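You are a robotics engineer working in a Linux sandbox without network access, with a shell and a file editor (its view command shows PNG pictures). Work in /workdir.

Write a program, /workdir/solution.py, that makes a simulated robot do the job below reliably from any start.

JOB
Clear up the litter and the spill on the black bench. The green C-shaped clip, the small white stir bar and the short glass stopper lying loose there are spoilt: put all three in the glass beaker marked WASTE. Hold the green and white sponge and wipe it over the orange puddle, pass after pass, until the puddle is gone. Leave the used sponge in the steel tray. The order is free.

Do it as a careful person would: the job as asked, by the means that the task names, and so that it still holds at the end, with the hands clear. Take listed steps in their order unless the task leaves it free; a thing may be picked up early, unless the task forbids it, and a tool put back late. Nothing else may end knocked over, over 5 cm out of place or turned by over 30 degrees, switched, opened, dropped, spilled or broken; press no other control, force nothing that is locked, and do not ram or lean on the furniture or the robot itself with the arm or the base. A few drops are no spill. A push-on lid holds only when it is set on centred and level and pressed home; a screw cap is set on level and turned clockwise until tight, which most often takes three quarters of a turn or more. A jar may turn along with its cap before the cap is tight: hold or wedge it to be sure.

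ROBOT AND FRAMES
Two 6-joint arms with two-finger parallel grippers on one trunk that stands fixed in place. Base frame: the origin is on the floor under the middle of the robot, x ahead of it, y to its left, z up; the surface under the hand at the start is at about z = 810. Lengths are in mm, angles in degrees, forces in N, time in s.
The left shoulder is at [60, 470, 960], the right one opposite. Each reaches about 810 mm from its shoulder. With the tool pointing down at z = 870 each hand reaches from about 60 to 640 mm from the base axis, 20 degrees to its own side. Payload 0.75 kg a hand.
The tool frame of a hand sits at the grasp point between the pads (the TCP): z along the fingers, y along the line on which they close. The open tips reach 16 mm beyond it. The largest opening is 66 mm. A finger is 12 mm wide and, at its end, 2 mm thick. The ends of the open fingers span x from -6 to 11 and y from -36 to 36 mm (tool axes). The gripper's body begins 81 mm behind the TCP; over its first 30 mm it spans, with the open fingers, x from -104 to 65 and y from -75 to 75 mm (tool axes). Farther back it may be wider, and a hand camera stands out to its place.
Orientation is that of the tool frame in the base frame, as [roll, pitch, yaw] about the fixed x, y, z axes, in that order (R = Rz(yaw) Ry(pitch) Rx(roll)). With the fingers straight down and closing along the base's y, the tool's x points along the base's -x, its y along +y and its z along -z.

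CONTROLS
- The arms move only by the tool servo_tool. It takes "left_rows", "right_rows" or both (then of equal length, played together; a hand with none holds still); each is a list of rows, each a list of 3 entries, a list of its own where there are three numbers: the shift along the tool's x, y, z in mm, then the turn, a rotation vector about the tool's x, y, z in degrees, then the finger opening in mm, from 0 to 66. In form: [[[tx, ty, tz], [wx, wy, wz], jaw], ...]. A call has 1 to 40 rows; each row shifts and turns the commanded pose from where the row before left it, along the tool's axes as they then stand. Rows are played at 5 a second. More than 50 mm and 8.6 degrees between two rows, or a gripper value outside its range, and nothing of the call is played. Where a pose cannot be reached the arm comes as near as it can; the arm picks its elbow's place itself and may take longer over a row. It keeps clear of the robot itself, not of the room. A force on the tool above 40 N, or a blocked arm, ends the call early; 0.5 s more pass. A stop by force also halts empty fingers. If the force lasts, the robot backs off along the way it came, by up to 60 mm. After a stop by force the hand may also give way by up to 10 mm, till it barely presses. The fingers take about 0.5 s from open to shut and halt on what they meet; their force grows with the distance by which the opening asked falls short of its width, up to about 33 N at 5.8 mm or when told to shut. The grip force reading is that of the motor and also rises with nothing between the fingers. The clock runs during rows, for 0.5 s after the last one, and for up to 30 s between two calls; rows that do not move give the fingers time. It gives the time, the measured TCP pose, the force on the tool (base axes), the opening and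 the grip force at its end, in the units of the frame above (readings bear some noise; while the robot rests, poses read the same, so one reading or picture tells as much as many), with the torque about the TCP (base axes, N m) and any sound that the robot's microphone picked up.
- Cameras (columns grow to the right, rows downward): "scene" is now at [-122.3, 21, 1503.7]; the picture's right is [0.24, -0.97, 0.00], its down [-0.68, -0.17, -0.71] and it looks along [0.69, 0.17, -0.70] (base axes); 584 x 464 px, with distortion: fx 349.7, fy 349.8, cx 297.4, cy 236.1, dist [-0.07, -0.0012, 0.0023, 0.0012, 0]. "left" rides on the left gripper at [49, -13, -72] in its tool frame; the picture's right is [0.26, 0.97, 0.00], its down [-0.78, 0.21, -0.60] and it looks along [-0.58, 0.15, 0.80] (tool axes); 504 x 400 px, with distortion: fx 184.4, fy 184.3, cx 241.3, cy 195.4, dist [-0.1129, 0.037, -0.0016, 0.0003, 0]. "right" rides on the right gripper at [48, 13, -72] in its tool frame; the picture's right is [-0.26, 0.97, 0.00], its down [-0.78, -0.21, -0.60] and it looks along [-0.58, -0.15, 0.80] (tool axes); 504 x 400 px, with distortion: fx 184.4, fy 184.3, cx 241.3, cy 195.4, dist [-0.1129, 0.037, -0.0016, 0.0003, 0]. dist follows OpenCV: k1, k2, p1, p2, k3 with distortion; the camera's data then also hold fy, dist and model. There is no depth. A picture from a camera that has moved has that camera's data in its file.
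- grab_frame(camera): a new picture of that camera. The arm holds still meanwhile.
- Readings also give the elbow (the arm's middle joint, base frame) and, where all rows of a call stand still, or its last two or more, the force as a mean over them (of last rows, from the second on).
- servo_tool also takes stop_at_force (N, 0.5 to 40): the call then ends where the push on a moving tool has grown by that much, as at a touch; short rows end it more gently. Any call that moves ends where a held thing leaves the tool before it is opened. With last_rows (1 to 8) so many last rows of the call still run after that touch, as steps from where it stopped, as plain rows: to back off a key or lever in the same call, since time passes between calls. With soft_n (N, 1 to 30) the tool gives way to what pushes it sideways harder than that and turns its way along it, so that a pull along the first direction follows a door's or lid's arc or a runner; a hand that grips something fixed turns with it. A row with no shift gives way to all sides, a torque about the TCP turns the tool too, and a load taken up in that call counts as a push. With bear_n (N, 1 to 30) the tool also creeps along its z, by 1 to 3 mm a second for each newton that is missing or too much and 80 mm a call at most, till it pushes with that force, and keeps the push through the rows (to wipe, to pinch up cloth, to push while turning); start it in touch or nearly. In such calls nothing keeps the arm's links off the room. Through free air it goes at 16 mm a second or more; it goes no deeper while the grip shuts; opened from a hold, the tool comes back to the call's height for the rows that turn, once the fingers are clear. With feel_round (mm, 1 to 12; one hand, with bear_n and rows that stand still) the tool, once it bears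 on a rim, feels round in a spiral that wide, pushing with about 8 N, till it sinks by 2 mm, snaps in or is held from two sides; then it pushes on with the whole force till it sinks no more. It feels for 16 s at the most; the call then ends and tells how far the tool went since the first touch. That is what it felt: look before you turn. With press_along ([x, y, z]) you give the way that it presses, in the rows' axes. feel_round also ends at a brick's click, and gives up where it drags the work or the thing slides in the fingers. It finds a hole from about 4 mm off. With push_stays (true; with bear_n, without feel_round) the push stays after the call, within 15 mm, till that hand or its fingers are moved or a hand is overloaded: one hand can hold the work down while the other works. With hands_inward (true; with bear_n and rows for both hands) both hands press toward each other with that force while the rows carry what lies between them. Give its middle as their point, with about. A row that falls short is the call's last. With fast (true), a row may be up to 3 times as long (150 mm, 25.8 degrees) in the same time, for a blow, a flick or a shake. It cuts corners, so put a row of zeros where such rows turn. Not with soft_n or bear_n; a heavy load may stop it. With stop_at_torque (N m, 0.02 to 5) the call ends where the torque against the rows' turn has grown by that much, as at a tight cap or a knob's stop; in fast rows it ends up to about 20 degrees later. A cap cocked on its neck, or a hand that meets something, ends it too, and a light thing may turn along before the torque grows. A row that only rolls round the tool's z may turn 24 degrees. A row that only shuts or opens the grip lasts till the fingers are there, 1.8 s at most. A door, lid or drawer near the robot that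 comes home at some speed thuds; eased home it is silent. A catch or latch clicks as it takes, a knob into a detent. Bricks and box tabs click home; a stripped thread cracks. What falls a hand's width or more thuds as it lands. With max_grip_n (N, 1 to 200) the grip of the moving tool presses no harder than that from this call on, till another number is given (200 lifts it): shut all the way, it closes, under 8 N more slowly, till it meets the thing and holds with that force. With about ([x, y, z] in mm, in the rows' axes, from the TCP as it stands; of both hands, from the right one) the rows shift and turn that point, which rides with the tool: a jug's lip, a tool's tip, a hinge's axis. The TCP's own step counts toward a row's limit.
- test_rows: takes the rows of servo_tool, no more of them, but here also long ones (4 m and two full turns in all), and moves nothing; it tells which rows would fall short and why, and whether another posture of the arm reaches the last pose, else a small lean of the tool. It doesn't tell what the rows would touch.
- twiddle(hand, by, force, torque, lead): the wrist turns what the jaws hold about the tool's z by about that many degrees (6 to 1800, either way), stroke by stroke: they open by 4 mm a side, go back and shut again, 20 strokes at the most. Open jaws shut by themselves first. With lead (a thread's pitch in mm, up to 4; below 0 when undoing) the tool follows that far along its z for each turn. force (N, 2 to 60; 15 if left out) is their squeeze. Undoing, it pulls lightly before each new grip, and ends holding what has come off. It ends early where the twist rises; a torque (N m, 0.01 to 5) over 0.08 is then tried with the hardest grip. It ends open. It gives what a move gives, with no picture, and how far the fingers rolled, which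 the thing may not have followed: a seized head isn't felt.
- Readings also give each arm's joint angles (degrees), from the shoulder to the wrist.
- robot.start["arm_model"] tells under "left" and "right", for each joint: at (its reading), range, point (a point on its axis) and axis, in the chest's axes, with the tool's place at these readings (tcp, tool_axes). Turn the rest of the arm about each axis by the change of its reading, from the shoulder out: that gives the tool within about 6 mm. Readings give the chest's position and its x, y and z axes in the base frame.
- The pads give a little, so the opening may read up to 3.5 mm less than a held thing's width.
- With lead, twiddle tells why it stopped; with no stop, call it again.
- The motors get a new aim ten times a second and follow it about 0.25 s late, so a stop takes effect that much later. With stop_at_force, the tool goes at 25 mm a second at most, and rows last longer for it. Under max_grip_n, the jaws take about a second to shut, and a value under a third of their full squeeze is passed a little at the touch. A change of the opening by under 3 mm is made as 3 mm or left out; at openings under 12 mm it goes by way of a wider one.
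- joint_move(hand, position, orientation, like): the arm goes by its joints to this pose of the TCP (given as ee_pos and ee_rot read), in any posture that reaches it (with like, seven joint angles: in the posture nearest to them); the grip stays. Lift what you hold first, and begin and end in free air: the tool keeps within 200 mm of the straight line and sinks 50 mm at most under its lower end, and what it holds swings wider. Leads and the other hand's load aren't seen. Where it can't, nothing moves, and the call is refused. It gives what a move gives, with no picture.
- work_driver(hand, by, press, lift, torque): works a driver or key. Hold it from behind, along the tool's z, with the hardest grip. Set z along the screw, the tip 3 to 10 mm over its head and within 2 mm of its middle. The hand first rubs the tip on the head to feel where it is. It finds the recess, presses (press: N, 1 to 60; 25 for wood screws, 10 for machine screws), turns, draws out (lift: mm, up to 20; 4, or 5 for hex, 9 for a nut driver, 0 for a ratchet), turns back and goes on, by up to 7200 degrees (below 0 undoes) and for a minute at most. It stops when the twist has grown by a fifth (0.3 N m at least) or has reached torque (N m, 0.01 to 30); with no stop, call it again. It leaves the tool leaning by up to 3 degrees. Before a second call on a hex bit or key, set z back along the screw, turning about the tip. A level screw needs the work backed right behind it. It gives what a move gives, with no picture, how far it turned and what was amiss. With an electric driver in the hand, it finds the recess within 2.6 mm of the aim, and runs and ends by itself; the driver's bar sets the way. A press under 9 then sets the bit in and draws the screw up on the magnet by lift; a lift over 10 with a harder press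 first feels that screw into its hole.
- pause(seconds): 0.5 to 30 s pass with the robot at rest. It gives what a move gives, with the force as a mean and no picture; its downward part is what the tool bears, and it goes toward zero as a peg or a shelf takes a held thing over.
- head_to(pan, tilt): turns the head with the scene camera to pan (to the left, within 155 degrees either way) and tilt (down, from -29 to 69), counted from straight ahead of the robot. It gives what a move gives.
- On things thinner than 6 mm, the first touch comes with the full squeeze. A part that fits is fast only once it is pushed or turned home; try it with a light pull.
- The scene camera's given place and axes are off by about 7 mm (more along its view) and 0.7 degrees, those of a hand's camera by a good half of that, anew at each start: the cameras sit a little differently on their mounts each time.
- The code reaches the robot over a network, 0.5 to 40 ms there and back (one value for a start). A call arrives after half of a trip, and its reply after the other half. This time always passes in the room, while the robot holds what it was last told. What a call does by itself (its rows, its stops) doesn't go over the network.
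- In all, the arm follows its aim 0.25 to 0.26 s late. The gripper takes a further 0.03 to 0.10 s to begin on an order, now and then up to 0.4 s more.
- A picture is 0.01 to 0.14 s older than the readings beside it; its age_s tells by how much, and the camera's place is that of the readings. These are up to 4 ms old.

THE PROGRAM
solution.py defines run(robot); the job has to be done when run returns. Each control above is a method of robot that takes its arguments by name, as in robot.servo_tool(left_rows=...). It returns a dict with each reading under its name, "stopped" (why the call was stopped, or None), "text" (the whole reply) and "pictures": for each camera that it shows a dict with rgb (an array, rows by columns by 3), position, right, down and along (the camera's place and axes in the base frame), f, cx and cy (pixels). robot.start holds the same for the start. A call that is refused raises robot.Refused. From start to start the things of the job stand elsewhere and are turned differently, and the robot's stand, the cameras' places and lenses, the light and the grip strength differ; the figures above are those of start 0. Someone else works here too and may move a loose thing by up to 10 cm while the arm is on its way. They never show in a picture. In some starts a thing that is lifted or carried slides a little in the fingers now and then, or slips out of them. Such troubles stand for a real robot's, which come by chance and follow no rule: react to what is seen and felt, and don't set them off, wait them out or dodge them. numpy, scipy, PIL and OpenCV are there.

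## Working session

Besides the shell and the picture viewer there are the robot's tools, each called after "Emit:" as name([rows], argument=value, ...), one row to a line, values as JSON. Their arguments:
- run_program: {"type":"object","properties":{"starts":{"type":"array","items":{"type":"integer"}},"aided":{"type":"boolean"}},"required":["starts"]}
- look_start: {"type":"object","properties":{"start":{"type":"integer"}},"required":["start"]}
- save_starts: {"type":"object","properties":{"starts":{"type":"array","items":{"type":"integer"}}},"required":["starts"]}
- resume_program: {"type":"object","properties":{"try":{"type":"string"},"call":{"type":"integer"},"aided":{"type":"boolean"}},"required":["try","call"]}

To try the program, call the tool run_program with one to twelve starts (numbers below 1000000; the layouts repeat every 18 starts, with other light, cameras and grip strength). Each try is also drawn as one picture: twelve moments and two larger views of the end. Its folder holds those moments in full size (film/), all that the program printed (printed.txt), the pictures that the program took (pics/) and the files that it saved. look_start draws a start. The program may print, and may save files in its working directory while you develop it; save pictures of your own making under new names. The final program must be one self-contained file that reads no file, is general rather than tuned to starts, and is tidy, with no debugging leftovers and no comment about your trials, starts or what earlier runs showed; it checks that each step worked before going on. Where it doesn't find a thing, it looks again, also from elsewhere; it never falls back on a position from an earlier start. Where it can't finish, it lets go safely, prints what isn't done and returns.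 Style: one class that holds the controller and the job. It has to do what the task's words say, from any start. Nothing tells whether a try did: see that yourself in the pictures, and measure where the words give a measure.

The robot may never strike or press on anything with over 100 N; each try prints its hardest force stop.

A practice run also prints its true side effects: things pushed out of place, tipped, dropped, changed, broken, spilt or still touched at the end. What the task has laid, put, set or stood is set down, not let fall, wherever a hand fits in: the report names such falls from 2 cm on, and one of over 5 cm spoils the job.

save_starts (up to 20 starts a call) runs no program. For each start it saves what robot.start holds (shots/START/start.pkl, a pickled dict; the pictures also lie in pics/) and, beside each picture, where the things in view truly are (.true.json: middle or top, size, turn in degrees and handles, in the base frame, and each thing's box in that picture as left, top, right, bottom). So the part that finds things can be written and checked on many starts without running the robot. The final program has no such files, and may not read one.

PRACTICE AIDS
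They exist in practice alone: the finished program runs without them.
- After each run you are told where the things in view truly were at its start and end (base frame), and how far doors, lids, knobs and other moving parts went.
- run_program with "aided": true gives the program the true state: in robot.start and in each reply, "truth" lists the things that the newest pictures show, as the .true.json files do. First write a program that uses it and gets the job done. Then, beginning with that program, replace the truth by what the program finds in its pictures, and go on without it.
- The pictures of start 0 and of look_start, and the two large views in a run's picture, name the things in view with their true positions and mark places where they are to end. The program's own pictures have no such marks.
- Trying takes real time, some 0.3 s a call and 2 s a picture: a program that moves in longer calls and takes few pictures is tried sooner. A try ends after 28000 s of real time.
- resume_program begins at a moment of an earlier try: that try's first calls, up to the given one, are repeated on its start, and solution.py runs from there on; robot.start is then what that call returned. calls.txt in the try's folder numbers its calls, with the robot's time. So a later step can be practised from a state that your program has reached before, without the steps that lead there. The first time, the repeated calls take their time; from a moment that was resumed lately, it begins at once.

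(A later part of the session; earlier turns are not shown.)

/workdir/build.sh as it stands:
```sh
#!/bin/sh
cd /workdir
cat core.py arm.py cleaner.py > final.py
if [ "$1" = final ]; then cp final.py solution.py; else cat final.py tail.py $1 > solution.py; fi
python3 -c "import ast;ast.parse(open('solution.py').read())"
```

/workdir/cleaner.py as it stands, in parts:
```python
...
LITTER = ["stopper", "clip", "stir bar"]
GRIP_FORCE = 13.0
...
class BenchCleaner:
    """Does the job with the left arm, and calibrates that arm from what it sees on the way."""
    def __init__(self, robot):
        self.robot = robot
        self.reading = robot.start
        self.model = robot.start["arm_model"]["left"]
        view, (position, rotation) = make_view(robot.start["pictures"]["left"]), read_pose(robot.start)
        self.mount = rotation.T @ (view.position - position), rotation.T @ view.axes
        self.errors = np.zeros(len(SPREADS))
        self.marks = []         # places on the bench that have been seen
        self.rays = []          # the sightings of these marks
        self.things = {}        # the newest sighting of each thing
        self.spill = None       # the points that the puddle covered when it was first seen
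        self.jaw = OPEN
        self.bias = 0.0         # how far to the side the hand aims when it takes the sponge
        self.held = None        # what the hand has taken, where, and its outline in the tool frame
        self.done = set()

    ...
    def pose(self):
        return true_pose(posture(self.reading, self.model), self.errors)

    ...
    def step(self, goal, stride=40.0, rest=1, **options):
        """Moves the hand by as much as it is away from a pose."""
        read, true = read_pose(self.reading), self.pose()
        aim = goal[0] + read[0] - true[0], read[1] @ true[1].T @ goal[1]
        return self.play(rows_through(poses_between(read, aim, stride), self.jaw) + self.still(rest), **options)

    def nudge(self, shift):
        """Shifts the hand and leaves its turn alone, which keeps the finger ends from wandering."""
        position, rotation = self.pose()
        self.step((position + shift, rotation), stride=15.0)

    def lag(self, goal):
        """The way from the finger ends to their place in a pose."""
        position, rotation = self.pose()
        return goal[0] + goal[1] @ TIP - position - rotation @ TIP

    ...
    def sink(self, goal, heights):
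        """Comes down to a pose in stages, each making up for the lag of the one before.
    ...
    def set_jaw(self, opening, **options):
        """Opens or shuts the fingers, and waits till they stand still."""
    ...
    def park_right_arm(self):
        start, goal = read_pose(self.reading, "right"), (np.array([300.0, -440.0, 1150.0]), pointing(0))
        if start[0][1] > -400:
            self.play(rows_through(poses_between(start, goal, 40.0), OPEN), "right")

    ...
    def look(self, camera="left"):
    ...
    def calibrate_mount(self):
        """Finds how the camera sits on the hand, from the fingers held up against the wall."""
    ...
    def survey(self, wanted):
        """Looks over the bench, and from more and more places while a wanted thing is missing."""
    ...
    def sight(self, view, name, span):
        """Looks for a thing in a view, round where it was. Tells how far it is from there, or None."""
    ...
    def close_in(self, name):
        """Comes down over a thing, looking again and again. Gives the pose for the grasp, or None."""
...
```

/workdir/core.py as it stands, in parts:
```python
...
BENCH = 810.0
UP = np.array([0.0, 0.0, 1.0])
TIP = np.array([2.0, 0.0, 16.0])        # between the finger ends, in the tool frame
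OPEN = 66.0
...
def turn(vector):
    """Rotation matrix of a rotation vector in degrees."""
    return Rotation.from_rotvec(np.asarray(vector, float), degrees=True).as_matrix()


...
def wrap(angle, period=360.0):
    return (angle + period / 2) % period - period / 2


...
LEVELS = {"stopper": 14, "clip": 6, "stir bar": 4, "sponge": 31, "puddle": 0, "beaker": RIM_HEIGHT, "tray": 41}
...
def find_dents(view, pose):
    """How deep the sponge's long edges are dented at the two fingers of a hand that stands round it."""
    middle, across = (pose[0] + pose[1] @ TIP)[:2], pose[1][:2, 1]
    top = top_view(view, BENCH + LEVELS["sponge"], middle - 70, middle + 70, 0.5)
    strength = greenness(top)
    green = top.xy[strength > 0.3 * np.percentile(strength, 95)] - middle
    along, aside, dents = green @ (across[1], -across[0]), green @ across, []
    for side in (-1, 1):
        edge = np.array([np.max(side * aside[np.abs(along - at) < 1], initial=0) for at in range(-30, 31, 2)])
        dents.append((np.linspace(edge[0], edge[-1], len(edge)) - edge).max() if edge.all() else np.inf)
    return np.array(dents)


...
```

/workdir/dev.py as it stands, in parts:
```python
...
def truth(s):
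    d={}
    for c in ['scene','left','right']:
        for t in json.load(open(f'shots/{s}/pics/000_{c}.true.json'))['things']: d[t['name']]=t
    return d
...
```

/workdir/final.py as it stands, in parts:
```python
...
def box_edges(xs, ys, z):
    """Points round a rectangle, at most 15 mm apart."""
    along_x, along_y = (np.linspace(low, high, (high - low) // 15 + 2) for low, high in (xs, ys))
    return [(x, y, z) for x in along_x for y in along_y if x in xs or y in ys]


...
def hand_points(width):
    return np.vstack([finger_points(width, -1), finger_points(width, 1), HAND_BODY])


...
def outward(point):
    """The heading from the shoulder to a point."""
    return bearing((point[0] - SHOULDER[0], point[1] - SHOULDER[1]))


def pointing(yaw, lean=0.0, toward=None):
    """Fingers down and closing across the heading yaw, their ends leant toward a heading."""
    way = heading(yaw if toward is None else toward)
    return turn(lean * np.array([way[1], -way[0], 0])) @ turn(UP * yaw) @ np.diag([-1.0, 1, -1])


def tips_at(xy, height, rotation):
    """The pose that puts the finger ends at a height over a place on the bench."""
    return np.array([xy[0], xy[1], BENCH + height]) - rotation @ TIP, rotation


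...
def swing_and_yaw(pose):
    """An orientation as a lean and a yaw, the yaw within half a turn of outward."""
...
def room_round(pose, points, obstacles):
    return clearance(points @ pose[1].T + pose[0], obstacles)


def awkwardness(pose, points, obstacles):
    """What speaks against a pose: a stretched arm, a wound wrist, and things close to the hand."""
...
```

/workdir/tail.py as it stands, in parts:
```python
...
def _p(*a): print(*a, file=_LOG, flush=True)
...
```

Emit:
run_program(starts=[7,10,13], aided=true)

```text
start 7: the program ran to its end; ended at 385 s after 424 calls; force stops 0; side effects: sponge was dropped, not set down; picture: runs/015_start7/film.png
truly, at the start (base frame, mm): joint clip middle [253.0, 229.0, 816.0], turned 1.0 degrees; waste beaker middle [497.0, 290.0, 863.0], turned 85.0 degrees; stir bar middle [307.0, 174.0, 814.0], turned 3.0 degrees; glass stopper middle [308.0, 2.0, 828.0], turned 132.0 degrees; sponge middle [301.0, 345.0, 826.0]; steel tray top [305.0, -150.0, 813.0], turned -90.0 degrees; drying frame middle [520.0, -722.0, 928.0], turned -90.0 degrees; calculator 0 key middle [521.0, 73.0, 826.0], slid to -0.0 (shut 0.0, open 2.0)
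truly, at the end (base frame, mm): joint clip middle [253.0, 229.0, 816.0], turned 1.0 degrees; waste beaker middle [497.0, 290.0, 863.0], turned 85.0 degrees; stir bar middle [307.0, 174.0, 814.0], turned 3.0 degrees; glass stopper middle [308.0, 2.0, 828.0], turned 132.0 degrees; sponge middle [296.0, 349.0, 826.0]; steel tray top [305.0, -150.0, 813.0], turned -90.0 degrees; record sheet middle [525.0, 525.0, 810.0], its own corners [[382.0, 638.0, 810.0], [371.0, 428.0, 810.0], [668.0, 412.0, 810.0], [679.0, 622.0, 810.0]], 100% lying open; drying frame middle [520.0, -722.0, 928.0], turned -90.0 degrees; calculator 0 key middle [521.0, 73.0, 826.0], slid to -0.0 (shut 0.0, open 2.0); calculator 1 key middle [545.0, 70.0, 828.0], slid to -0.0 (shut 0.0, open 2.0); calculator point key middle [517.0, 44.0, 826.0], slid to -0.0 (shut 0.0, open 2.0); calculator 4 key middle [568.0, 67.0, 830.0], slid to -0.0 (shut 0.0, open 2.0); calculator 2 key middle [540.0, 41.0, 828.0], slid to -0.0 (shut 0.0, open 2.0); calculator equals key middle [513.0, 15.0, 826.0], slid to -0.0 (shut 0.0, open 2.0); calculator 7 key middle [591.0, 64.0, 832.0], slid to -0.0 (shut 0.0, open 2.0); calculator 5 key middle [564.0, 38.0, 830.0], slid to -0.0 (shut 0.0, open 2.0)
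truly, parts that move: calculator 0 key slides from 0 (shut) to 2 (open) mm: -0 at the start, -0 to -0 on the way, -0 at the end; calculator 1 key slides from 0 (shut) to 2 (open) mm: -0 at the start, -0 to -0 on the way, -0 at the end; calculator point key slides from 0 (shut) to 2 (open) mm: -0 at the start, -0 to -0 on the way, -0 at the end; calculator 4 key slides from 0 (shut) to 2 (open) mm: -0 at the start, -0 to -0 on the way, -0 at the end; calculator 2 key slides from 0 (shut) to 2 (open) mm: -0 at the start, -0 to -0 on the way, -0 at the end; calculator 7 key slides from 0 (shut) to 2 (open) mm: -0 at the start, -0 to -0 on the way, -0 at the end; calculator 5 key slides from 0 (shut) to 2 (open) mm: -0 at the start, -0 to -0 on the way, -0 at the end; calculator equals key slides from 0 (shut) to 2 (open) mm: -0 at the start, -0 to -0 on the way, -0 at the end
   NO b0.0 0.6@38 0.6@38 -0.0@37 0.6@27 -0.0@61 d 43/0 top 32 32
0 pick failed
solution.py:165: RuntimeWarning: overflow encountered in multiply
  return cv2.distanceTransform(mask.astype(np.uint8), cv2.DIST_L2, 5) * top.step
   NO b0.0 -0.8@24 4.9@57 2.4@61 d 0/9 top 44 0
   NO b0.8 2.4@38 1.6@38 0.4@37 -4.5@28 1.4@62 d 0/7 top 0 0
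   ok b1.6 0.4@26 0.6@18 1.6@10 d 2/0 1/0 0/0 top 2 0
1 lean 16 twist 87 w 30.8 29.0 over tips 4 18
   ok b0.0 -0.1@25 0.2@17 0.0@10 d 1/0 1/0 1/0 top 0 0
2 lean 16 twist -28 w 31.1 29.4 over tips 4 18
   NO b0.0 0.2@37 0.7@26 2.3@59 d 34/1 top 0 0
   NO b-0.8 -0.6@39 -0.1@24 2.8@58 d 33/1 top 0 0
   NO b-1.6 -0.7@26 0.5@60 d 34/9 top 2 0
   NO b-2.4 -3.5@39 -2.9@38 -2.7@38 -1.9@25 1.3@59 d 35/12 top 2 0
   NO b-3.0 -2.7@38 -4.2@27 -1.1@61 d 35/10 top 1 0
   NO b-3.0 -3.4@26 -0.0@61 d 1/10 top 1 0
   NO b-2.2 -2.7@38 -2.2@38 -0.9@25 2.6@61 d 1/10 top 2 0
   NO b-1.4 -0.6@38 -1.5@38 -2.0@26 0.1@61 d 1/10 top 1 0
   NO b-0.6 -0.6@38 0.4@26 4.6@61 d 1/4 top 1 0
   NO b0.2 1.2@26 4.4@59 d 4/0 top 1 0
3 pick failed
   ok b0.0 0.5@38 -0.0@27 1.1@19 0.9@11 d 1/1 2/0 1/1 top 0 0
4 lean 17 twist 46 w 30.1 28.3 over tips 4 19
   NO b0.0 0.1@26 -5.9@60 d 1/4 top 1 0
   ok b0.8 0.3@38 0.6@25 0.2@18 1.2@9 d 1/0 1/0 1/0 top 0 0
5 lean 16 twist -89 w 31.5 30.4 over tips 7 17
All done.

start 10: the program ran to its end; ended at 175 s after 184 calls; force stops 0; side effects: sponge tipped; sponge was dropped, not set down; sponge was laid on the spill, not wiped over it; picture: runs/015_start10/film.png
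truly, at the start (base frame, mm): joint clip middle [268.0, 251.0, 816.0], turned -167.0 degrees; waste beaker middle [560.0, 305.0, 863.0], turned 52.0 degrees; stir bar middle [347.0, 69.0, 814.0], turned 31.0 degrees; glass stopper middle [253.0, 183.0, 828.0], turned 180.0 degrees; sponge middle [336.0, 375.0, 826.0]; steel tray top [305.0, -100.0, 813.0], turned -90.0 degrees; drying frame middle [520.0, -672.0, 928.0], turned -90.0 degrees; record sheet middle [525.0, 575.0, 810.0], its own corners [[382.0, 688.0, 810.0], [371.0, 478.0, 810.0], [668.0, 462.0, 810.0], [679.0, 672.0, 810.0]], 100% lying open
truly, at the end (base frame, mm): joint clip middle [268.0, 251.0, 816.0], turned -167.0 degrees; waste beaker middle [560.0, 305.0, 863.0], turned 52.0 degrees; stir bar middle [347.0, 69.0, 814.0], turned 31.0 degrees; glass stopper middle [253.0, 183.0, 828.0], turned 180.0 degrees; sponge middle [352.0, 146.0, 843.0]; steel tray top [305.0, -100.0, 813.0], turned -90.0 degrees; calculator 0 key middle [521.0, 123.0, 826.0], slid to -0.0 (shut 0.0, open 2.0); calculator point key middle [517.0, 94.0, 826.0], slid to -0.0 (shut 0.0, open 2.0); calculator equals key middle [513.0, 65.0, 826.0], slid to -0.0 (shut 0.0, open 2.0); steel tray middle [305.0, -100.0, 831.0], turned -90.0 degrees; calculator plus key middle [509.0, 36.0, 826.0], slid to -0.0 (shut 0.0, open 2.0); calculator 1 key middle [545.0, 120.0, 828.0], slid to -0.0 (shut 0.0, open 2.0); calculator 2 key middle [540.0, 91.0, 828.0], slid to -0.0 (shut 0.0, open 2.0); drying frame middle [520.0, -672.0, 928.0], turned -90.0 degrees; calculator 3 key middle [536.0, 62.0, 828.0], slid to -0.0 (shut 0.0, open 2.0); calculator minus key middle [532.0, 33.0, 828.0], slid to -0.0 (shut 0.0, open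 2.0)
truly, parts that move: calculator 0 key slides from 0 (shut) to 2 (open) mm: -0 at the start, -0 to -0 on the way, -0 at the end; calculator 1 key slides from 0 (shut) to 2 (open) mm: -0 at the start, -0 to -0 on the way, -0 at the end; calculator point key slides from 0 (shut) to 2 (open) mm: -0 at the start, -0 to -0 on the way, -0 at the end; calculator 4 key slides from 0 (shut) to 2 (open) mm: -0 at the start, -0 to -0 on the way, -0 at the end; calculator 2 key slides from 0 (shut) to 2 (open) mm: -0 at the start, -0 to -0 on the way, -0 at the end; calculator 7 key slides from 0 (shut) to 2 (open) mm: -0 at the start, -0 to -0 on the way, -0 at the end; calculator equals key slides from 0 (shut) to 2 (open) mm: -0 at the start, -0 to -0 on the way, -0 at the end; calculator 5 key slides from 0 (shut) to 2 (open) mm: -0 at the start, -0 to -0 on the way, -0 at the end
solution.py:165: RuntimeWarning: overflow encountered in multiply
  return cv2.distanceTransform(mask.astype(np.uint8), cv2.DIST_L2, 5) * top.step
   NO b0.0 1.8@26 3.8@58 d 4/0 top 0 0
   NO b-0.8 -0.6@26 0.8@59 d 1/9 top 1 0
   NO b0.0 0.2@25 2.7@59 d 1/6 top 1 0
   NO b0.8 1.1@25 2.1@59 d 7/0 top 1 0
   ok b0.0 0.8@38 0.3@37 0.1@26 0.7@18 0.6@10 d 2/1 2/0 1/0 top 0 0
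0 lean 16 twist 16 w 30.4 29.5 over tips 3 17
   NO b0.0 -0.6@39 -0.5@38 0.3@37 0.6@25 3.2@60 d 5/1 top 1 0
   NO b-0.8 -1.1@28 -0.1@62 d 1/4 top 32 32
1 pick failed
All done.

start 13: the program ran to its end; ended at 539 s after 555 calls; force stops 0; side effects: none; picture: runs/015_start13/film.png
truly, at the start (base frame, mm): joint clip middle [315.0, 107.0, 816.0], turned 94.0 degrees; waste beaker middle [494.0, 256.0, 863.0], turned 99.0 degrees; stir bar middle [405.0, 79.0, 814.0], turned 168.0 degrees; glass stopper middle [259.0, 77.0, 828.0], turned 91.0 degrees; sponge middle [294.0, 209.0, 826.0]; steel tray top [305.0, -150.0, 813.0], turned -90.0 degrees; steel tray middle [305.0, -150.0, 831.0], turned -90.0 degrees; record sheet middle [525.0, 525.0, 810.0], its own corners [[382.0, 638.0, 810.0], [371.0, 428.0, 810.0], [668.0, 412.0, 810.0], [679.0, 622.0, 810.0]], 100% lying open; calculator plus key middle [509.0, -14.0, 826.0], slid to -0.0 (shut 0.0, open 2.0); calculator equals key middle [513.0, 15.0, 826.0], slid to -0.0 (shut 0.0, open 2.0); calculator point key middle [517.0, 44.0, 826.0], slid to -0.0 (shut 0.0, open 2.0); calculator minus key middle [532.0, -17.0, 828.0], slid to -0.0 (shut 0.0, open 2.0); crystallising dish middle [765.0, 467.0, 1156.0], turned -153.0 degrees; calculator 3 key middle [536.0, 12.0, 828.0], slid to -0.0 (shut 0.0, open 2.0); calculator 0 key middle [521.0, 73.0, 826.0], slid to -0.0 (shut 0.0, open 2.0); calculator 2 key middle [540.0, 41.0, 828.0], slid to -0.0 (shut 0.0, open 2.0)
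truly, at the end (base frame, mm): joint clip middle [315.0, 107.0, 816.0], turned 94.0 degrees; waste beaker middle [494.0, 256.0, 863.0], turned 99.0 degrees; stir bar middle [405.0, 79.0, 814.0], turned 168.0 degrees; glass stopper middle [259.0, 77.0, 828.0], turned 91.0 degrees; sponge middle [274.0, 200.0, 826.0]; steel tray top [305.0, -150.0, 813.0], turned -90.0 degrees; calculator 0 key middle [521.0, 73.0, 826.0], slid to -0.0 (shut 0.0, open 2.0); calculator point key middle [517.0, 44.0, 826.0], slid to -0.0 (shut 0.0, open 2.0); calculator 1 key middle [545.0, 70.0, 828.0], slid to -0.0 (shut 0.0, open 2.0); calculator equals key middle [513.0, 15.0, 826.0], slid to -0.0 (shut 0.0, open 2.0); calculator 2 key middle [540.0, 41.0, 828.0], slid to -0.0 (shut 0.0, open 2.0); calculator plus key middle [509.0, -14.0, 826.0], slid to -0.0 (shut 0.0, open 2.0); calculator 4 key middle [568.0, 67.0, 830.0], slid to -0.0 (shut 0.0, open 2.0); calculator 3 key middle [536.0, 12.0, 828.0], slid to -0.0 (shut 0.0, open 2.0); calculator 5 key middle [564.0, 38.0, 830.0], slid to -0.0 (shut 0.0, open 2.0); calculator minus key middle [532.0, -17.0, 828.0], slid to -0.0 (shut 0.0, open 2.0)
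truly, parts that move: calculator plus key slides from 0 (shut) to 2 (open) mm: -0 at the start, -0 to -0 on the way, -0 at the end; calculator equals key slides from 0 (shut) to 2 (open) mm: -0 at the start, -0 to -0 on the way, -0 at the end; calculator point key slides from 0 (shut) to 2 (open) mm: -0 at the start, -0 to -0 on the way, -0 at the end; calculator minus key slides from 0 (shut) to 2 (open) mm: -0 at the start, -0 to -0 on the way, -0 at the end; calculator 3 key slides from 0 (shut) to 2 (open) mm: -0 at the start, -0 to -0 on the way, -0 at the end; calculator 0 key slides from 0 (shut) to 2 (open) mm: -0 at the start, -0 to -0 on the way, -0 at the end; calculator 2 key slides from 0 (shut) to 2 (open) mm: -0 at the start, -0 to -0 on the way, -0 at the end; calculator 1 key slides from 0 (shut) to 2 (open) mm: -0 at the start, -0 to -0 on the way, -0 at the end
   NO b0.0 0.8@25 -5.7@56 d 3/1 top 0 0
   ok b-0.8 0.5@24 0.3@18 -0.1@9 d 1/1 1/0 1/0 top 0 0
0 lean 16 twist -49 w 30.7 29.9 over tips 5 17
   NO b0.0 -0.3@38 -1.0@26 0.4@56 d 1/4 top 26 26
1 pick failed
   ok b0.0 0.4@26 -0.2@18 0.1@10 d 1/1 1/1 1/0 top 0 0
2 lean 16 twist 60 w 30.7 29.0 over tips 4 17
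   NO b0.0 1.9@27 -5.1@57 -1.7@55 -3.0@61 -1.6@56 -2.5@61 d 4/21 top 15 6
   NO b0.8 -0.0@39 -0.2@38 -0.3@37 -0.5@35 -0.4@35 2.3@35 2.5@35 2.4@35 3.0@28 -2.2@59 0.0@57 d 6/1 top 30 0
   NO b0.0 -0.9@39 -1.2@37 -1.5@36 -1.5@35 0.5@34 3.2@28 -1.6@60 d 3/0 top 0 0
   NO b-0.8 -1.1@27 -8.2@57 d 1/6 top 1 0
   NO b0.0 1.2@27 -6.4@59 -4.5@54 -6.0@60 -1.1@58 -1.8@63 d 3/0 top 30 3
   NO b-0.8 0.3@38 -0.2@37 -1.5@37 -1.6@36 -1.4@36 -0.9@36 -1.6@29 4.0@59 d 1/4 top 0 0
   NO b0.0 1.1@38 1.5@36 1.5@35 0.8@35 -0.9@35 -1.3@35 -1.2@35 -1.1@35 -2.3@28 4.5@60 2.4@62 1.6@58 0.6@62 0.1@57 d 1/4 top 15 3
   NO b0.8 1.4@38 1.5@36 1.7@36 2.1@35 2.2@34 0.2@34 -0.0@34 -0.2@34 -2.9@28 3.4@59 1.0@64 -1.4@58 d 1/4 top 37 0
   NO b1.6 1.3@25 8.2@56 d 6/0 top 2 0
   NO b0.8 0.5@25 7.4@56 d 5/0 top 1 0
3 pick failed
   ok b0.0 0.8@25 0.6@18 0.3@10 d 1/1 1/0 1/0 top 0 0
4 lean 16 twist 73 w 31.0 29.9 over tips 5 17
   NO b0.0 0.6@38 0.2@37 0.9@26 -5.2@57 d 3/0 top 1 0
   ok b-0.8 0.1@26 -0.5@18 0.1@10 d 1/0 1/0 0/0 top 0 0
5 lean 16 twist -28 w 31.3 29.6 over tips 4 19
All done.
```

```bash
cd /workdir; grep -n "DENTS\|green\|pic left" runs/015_start7/log.txt | sed -n 1,62p | tr '\n' ' ' | sed 's/  */ /g'; echo; grep -n "green" runs/015_start13/log.txt | tr '\n' ' '| sed 's/  */ /g;s/green//g'
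```

```text
6: #4 pic left 8: #6 pic left 16: #10 pic left 19: #12 pic left 22: #14 pic left 36: #17 pic left 40: #19 pic left 44: #21 pic left 59: #28 pic left 60: DENTS [42.6 0.4] 62: #29 pic left 63: green 0.116 67: #31 pic left 68: green 0.096 83: #36 pic left 88: #38 pic left 106: #44 pic left 109: #46 pic left 112: #48 pic left 125: #51 pic left 129: #53 pic left 133: #55 pic left 142: #59 pic left 143: DENTS [0.2 8.6] 145: #60 pic left 146: green 0.109 150: #62 pic left 151: green 0.114 167: #69 pic left 168: green 0.074 179: #74 pic left 183: #76 pic left 187: #78 pic left 202: #85 pic left 203: DENTS [0.2 7. ] 205: #86 pic left 206: green 0.102 209: #88 pic left 210: green 0.077 221: #93 pic left 225: #95 pic left 229: #97 pic left 238: #101 pic left 239: DENTS [1.7 0.4] 242: #103 pic left 243: DENTS [0.6 0.4] 246: #105 pic left 247: DENTS [0.4 0.4] 279: #118 pic left 280: green 0.123 284: #120 pic left 285: green 0.088 292: #123 pic left 298: #126 pic left 302: #128 pic left 306: #130 pic left 315: #134 pic left 316: DENTS [0.7 0.5] 319: #136 pic left 320: DENTS [0.6 0.4] 323: #138 pic left 324: DENTS [0.7 0.1] 
58:  0.101 63:  0.072 134:  0.120 138:  0.077 174:  0.098 179:  0.059 296:  0.114 301:  0.089 335:  0.097 340:  0.097 358:  0.097 378:  0.093 394:  0.097 411:  0.095 471:  0.094 476:  0.084 495:  0.068 537:  0.098 542:  0.078 574:  0.094 579:  0.076 611:  0.095 616:  0.112 634:  0.108 652:  0.099 672:  0.103 690:  0.096 748:  0.097 753:  0.076 801:  0.092 806:  0.093 824:  0.088 838:  0.093 857:  0.091 876:  0.098 942:  0.095 947:  0.099 967:  0.094 985:  0.065 1017:  0.101 1022:  0.076 1054:  0.099 1059:  0.072 1153:  0.116 1158:  0.085 1196:  0.097 1201:  0.067 1273:  0.122 1278:  0.092 
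```

```bash
cd /workdir && cat > pm.py <<'E'
import sys,pickle,cv2,numpy as np
# pm.py run:call run:call ...  -> my/t2.png
ims=[];C={}
for a in sys.argv[1:]:
    if ':' in a: r,n=a.split(':')
    else: n=a
    if r not in C: C[r]=pickle.load(open('runs/%s/log.pkl'%r,'rb'))
    p=list(C[r][int(n)][2]['pictures'].values())[0]
    im=cv2.imdecode(p['rgb'],1)[:,:,::-1].copy()
    im=cv2.resize(im,(378,300),interpolation=cv2.INTER_AREA);cv2.putText(im,r[4:]+':'+n,(5,290),0,0.6,(0,255,255),2);ims.append(im)
while len(ims)%4 and len(ims)>4: ims.append(ims[0]*0)
cv2.imwrite('my/t2.png',np.vstack([np.hstack(ims[i:i+4]) for i in range(0,len(ims),4)]))
E
sed -n 335,342p runs/015_start13/log.txt | cut -c1-100;  sed -n 290,302p runs/015_start13/log.txt | cut -c1-100; sed -n 605,618p runs/015_start13/log.txt | cut -c1-100
```

```text
   green 0.097
  TRUTH sponge [284. 223. 826.] -> [291. 234. 826.] tilt None
  #144 t158 4 [280.6 228.5 881.6] F [-0.6  0.9 -9.9] w 66.1 0.1 
      miss [  7.1 -14.7   1.9] tip z 56.8 reach 353
  #145 pic left
   green 0.097
  #146 t160 3 [292.8 221.2 877.9] F [ 2.8 -2.7  7.8] w 66.1 0.0 
      miss [ 8.3 14.7  1.9] tip z 53.3 reach 353
      miss [0.9 1.1 0.3] tip z 10.1 reach 366
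  #124 t138 2 [293.5 215.2 838. ] F [ 3.  -5.2  8.4] w 29.3 11.5 
      miss [0.8 0.2 0.2] tip z 9.2 reach 366
  #125 t140 3 [293.7 215.3 837.9] F [ 2.4 -3.5  0.9] w 66.1 0.1 
> withdraw []
  #126 pic left
   green 0.114
  TRUTH sponge [290. 218. 826.] -> [284. 223. 826.] tilt None
  #127 t142 4 [289.7 221.3 867.2] F [ -2.    1.5 -10.5] w 66.1 0.0 
      miss [  7.6 -15.9   2.6] tip z 38.3 reach 373
  #128 pic left
   green 0.089
< withdraw None
  #261 t258 2 [289.5 241.1 852. ] F [ 3.1 -1.2  7.5] w 66.1 0.1 
      miss [1.4 2.  0.4] tip z 27.0 reach 344
  #262 pic left
   DENTS [3.2 0.4]
> withdraw []
  #263 pic left
   green 0.095
  TRUTH sponge [287. 238. 826.] -> [299. 246. 841.] tilt None
  #264 t260 5 [283.5 245.2 883.9] F [ -0.8   0.7 -11.8] w 66.1 0.0 
      miss [  8.  -13.1   2.2] tip z 58.9 reach 354
  #265 pic left
   green 0.112
  TRUTH sponge [299. 246. 841.] -> [316. 242. 826.] tilt None
  #266 t261 3 [295.6 237.9 877.8] F [ 4.1 -1.8  6.2] w 66.1 0.1 
```

```bash
cd /workdir && python3 pm.py 015_start7:28 29 31 59 60 62 015_start13:143 145 262 263 265 126
```

```text
(no output)
```

View /workdir/my/t2.png

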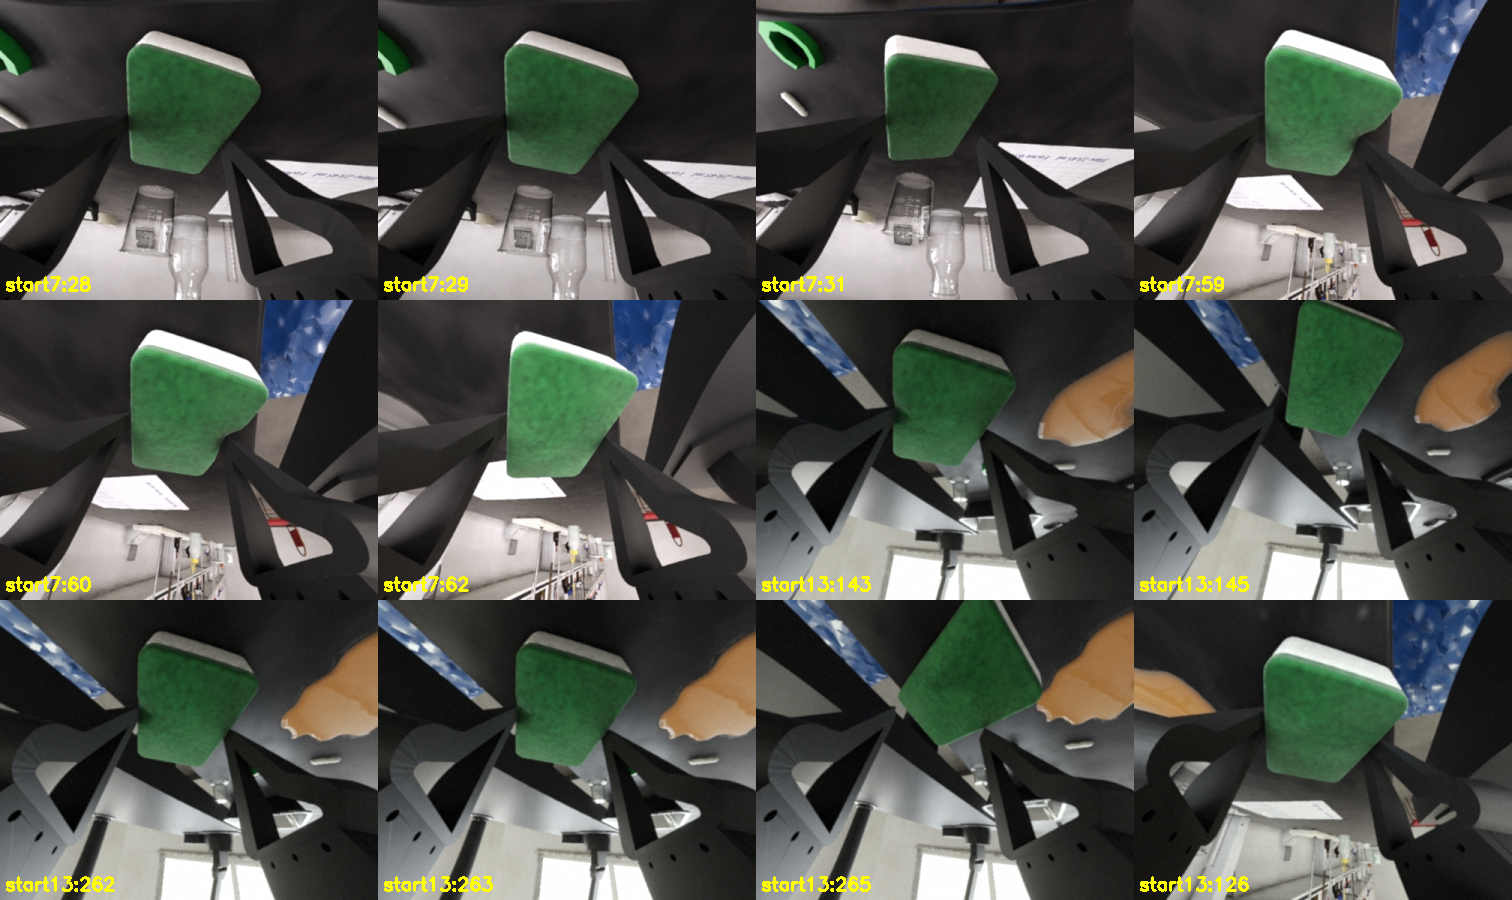

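```bash
cd /workdir && python3 - <<'E'
s=open('core.py').read()
s=s.replace("np.max(side * aside[np.abs(along - at) < 1], initial=0)","np.max(side * aside[(np.abs(along - at) < 1) & (np.abs(aside) < 45)], initial=0)")
s=s.replace("return cv2.distanceTransform(mask.astype(np.uint8), cv2.DIST_L2, 5) * top.step","return np.minimum(cv2.distanceTransform(mask.astype(np.uint8), cv2.DIST_L2, 5), 1e4) * top.step")
open('core.py','w').write(s)
E
cat > xlib.py <<'E'
def _cycle(self, variants, n):
    self.park_right_arm(); self.reading = self.robot.head_to(pan=12, tilt=50)
    self.calibrate_mount(); self.survey(list(LEVELS))
    rng = np.random.default_rng(int(self.robot.start['left_ee_pos'][0] * 10))
    home = self.things['sponge'].xy.copy(); goal = self.close_in('sponge') or self.close_in('sponge')
    self.done |= {'puddle', 'sponge', *LITTER}
    top = lambda: int(self.robot.truth['sponge']['top_z'] - 842)
    for k in range(n):
        name, fn = variants[k % len(variants)]; _p('>>> cycle', k, name); c0 = len(self.robot.calls)
        out = fn(self, goal)
        d = find_dents(self.look(), self.pose()); t1 = top()
        self.set_jaw(0.0, max_grip_n=GRIP_FORCE); w = self.reading['left_width']
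        self.nudge(UP * 45); t = self.robot.truth['sponge']; p, R = self.pose()
        print(k, name, '#%d' % c0, 'tw%.0f' % (swing_and_yaw(goal)[3] - outward(goal[0])), out, '| d%.0f/%.0f t%d' % (*np.minimum(d, 99), t1), 'w%.0f' % self.reading['left_width'], 'h%.0f,%.0f' % (t['centre'][2] - (p + R @ TIP)[2], t['top_z'] - t['centre'][2]))
        if t['top_z'] - t['centre'][2] > 30: self.look(); print('flipped'); break
        best = None; lean = np.linalg.norm(swing_and_yaw(goal)[:3])
        pts = np.vstack([hand_points(66.), np.array(box_edges((-50, 50), (-35, 35), 16))])
        for _ in range(30):
            xy = home + rng.uniform(-20, 20, 2); yaw = outward(xy) + rng.uniform(-100, 100); R = pointing(yaw, lean)
            room = room_round(tips_at(xy, 10, R), pts, self.obstacles('sponge'))
            if best is None or min(room, 30) > best[0]: best = (min(room, 30), xy, R, yaw)
        _, xy, R, yaw = best
        self.step(tips_at(xy, 55, R)); self.sink(tips_at(xy, 9, R), [25, 8]); self.set_jaw(OPEN); self.nudge(UP * 70)
        if top() > 2: print('   rode up', top()); self.look(); self.sink(tips_at(xy, 6, R), [25, 8]); self.nudge(UP * 70)
        if top() > 2: print('   stuck', top()); break
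        self.things['sponge'].xy, self.things['sponge'].yaw = xy, yaw
        self.step(tips_at(xy, 52, R))
        if self.sight(self.look(), 'sponge', 100) is None: print('lost'); break
        f = self.things['sponge']; goal = tips_at(f.xy, 10, pointing(yaw + wrap(f.yaw - yaw, 180), lean))

def _poses(self, goal, path, side):
    middle = (goal[0] + goal[1] @ TIP) * [1, 1, 0] + UP * (BENCH + 32)
    across, finger, poses = side * goal[1][:, 1], TIP - (0, side * OPEN / 2, 0), []
    for u, depth, roll in path:
        rotation = turn(roll * np.cross(across, UP)) @ goal[1]
        poses.append((middle + across * (u - OPEN / 2) - UP * depth - rotation @ finger, rotation))
    return poses

def _where(self, goal, side):
    p, R = self.pose(); across = side * goal[1][:, 1]; b = p + R @ (TIP - (0, side * OPEN / 2, 0))
    return '%.0f,%.0f,%.0f' % ((b - goal[0] - goal[1] @ TIP) @ across + OPEN / 2, BENCH + 32 - b[2], np.degrees(np.arcsin(side * R[2, 1])))

def _shove(path):
    def fn(self, goal):
        obstacles = self.obstacles('sponge')
        side = min((-1, 1), key=lambda s: sum(awkwardness(q, hand_points(OPEN), obstacles) for q in _poses(self, goal, path, s)))
        out = []
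        for q in _poses(self, goal, path, side):
            self.step(q, stride=3.0); out.append(_where(self, goal, side))
        d = find_dents(self.look(), self.pose())[::side]; t0 = int(self.robot.truth['sponge']['top_z'] - 842)
        for above in (6, 0): self.nudge(UP * (self.lag(goal)[2] + above))
        return ' '.join(out[-5:]) + ' s%d dB%.0f/A%.0f t%d' % (side, *np.minimum(d, 99), t0)
    return fn
E
cat xlib.py > x6.py; cat >> x6.py <<'E'
_A = [(u, 4.7 + 0.8 * u, 7 - u) for u in (-19, -16, -13, -10, -7, -3.5, 0, 3.5, 7)]
_B = [(u, 4.5 + u, 6) for u in (-19, -16, -13, -10, -7, -3.5, 0, 3.5, 7)] + [(7, 15, 2)]
_C = [(u, 4 + 0.5 * u, 7.2 - 0.8 * u) for u in (-21, -18, -15, -12, -8, -4, 0, 4.5, 9)]
BenchCleaner.work = lambda self: _cycle(self, [('A', _shove(_A)), ('B', _shove(_B)), ('C', _shove(_C))], 12)
E
./build.sh x6.py
```

```text
(no output)
```

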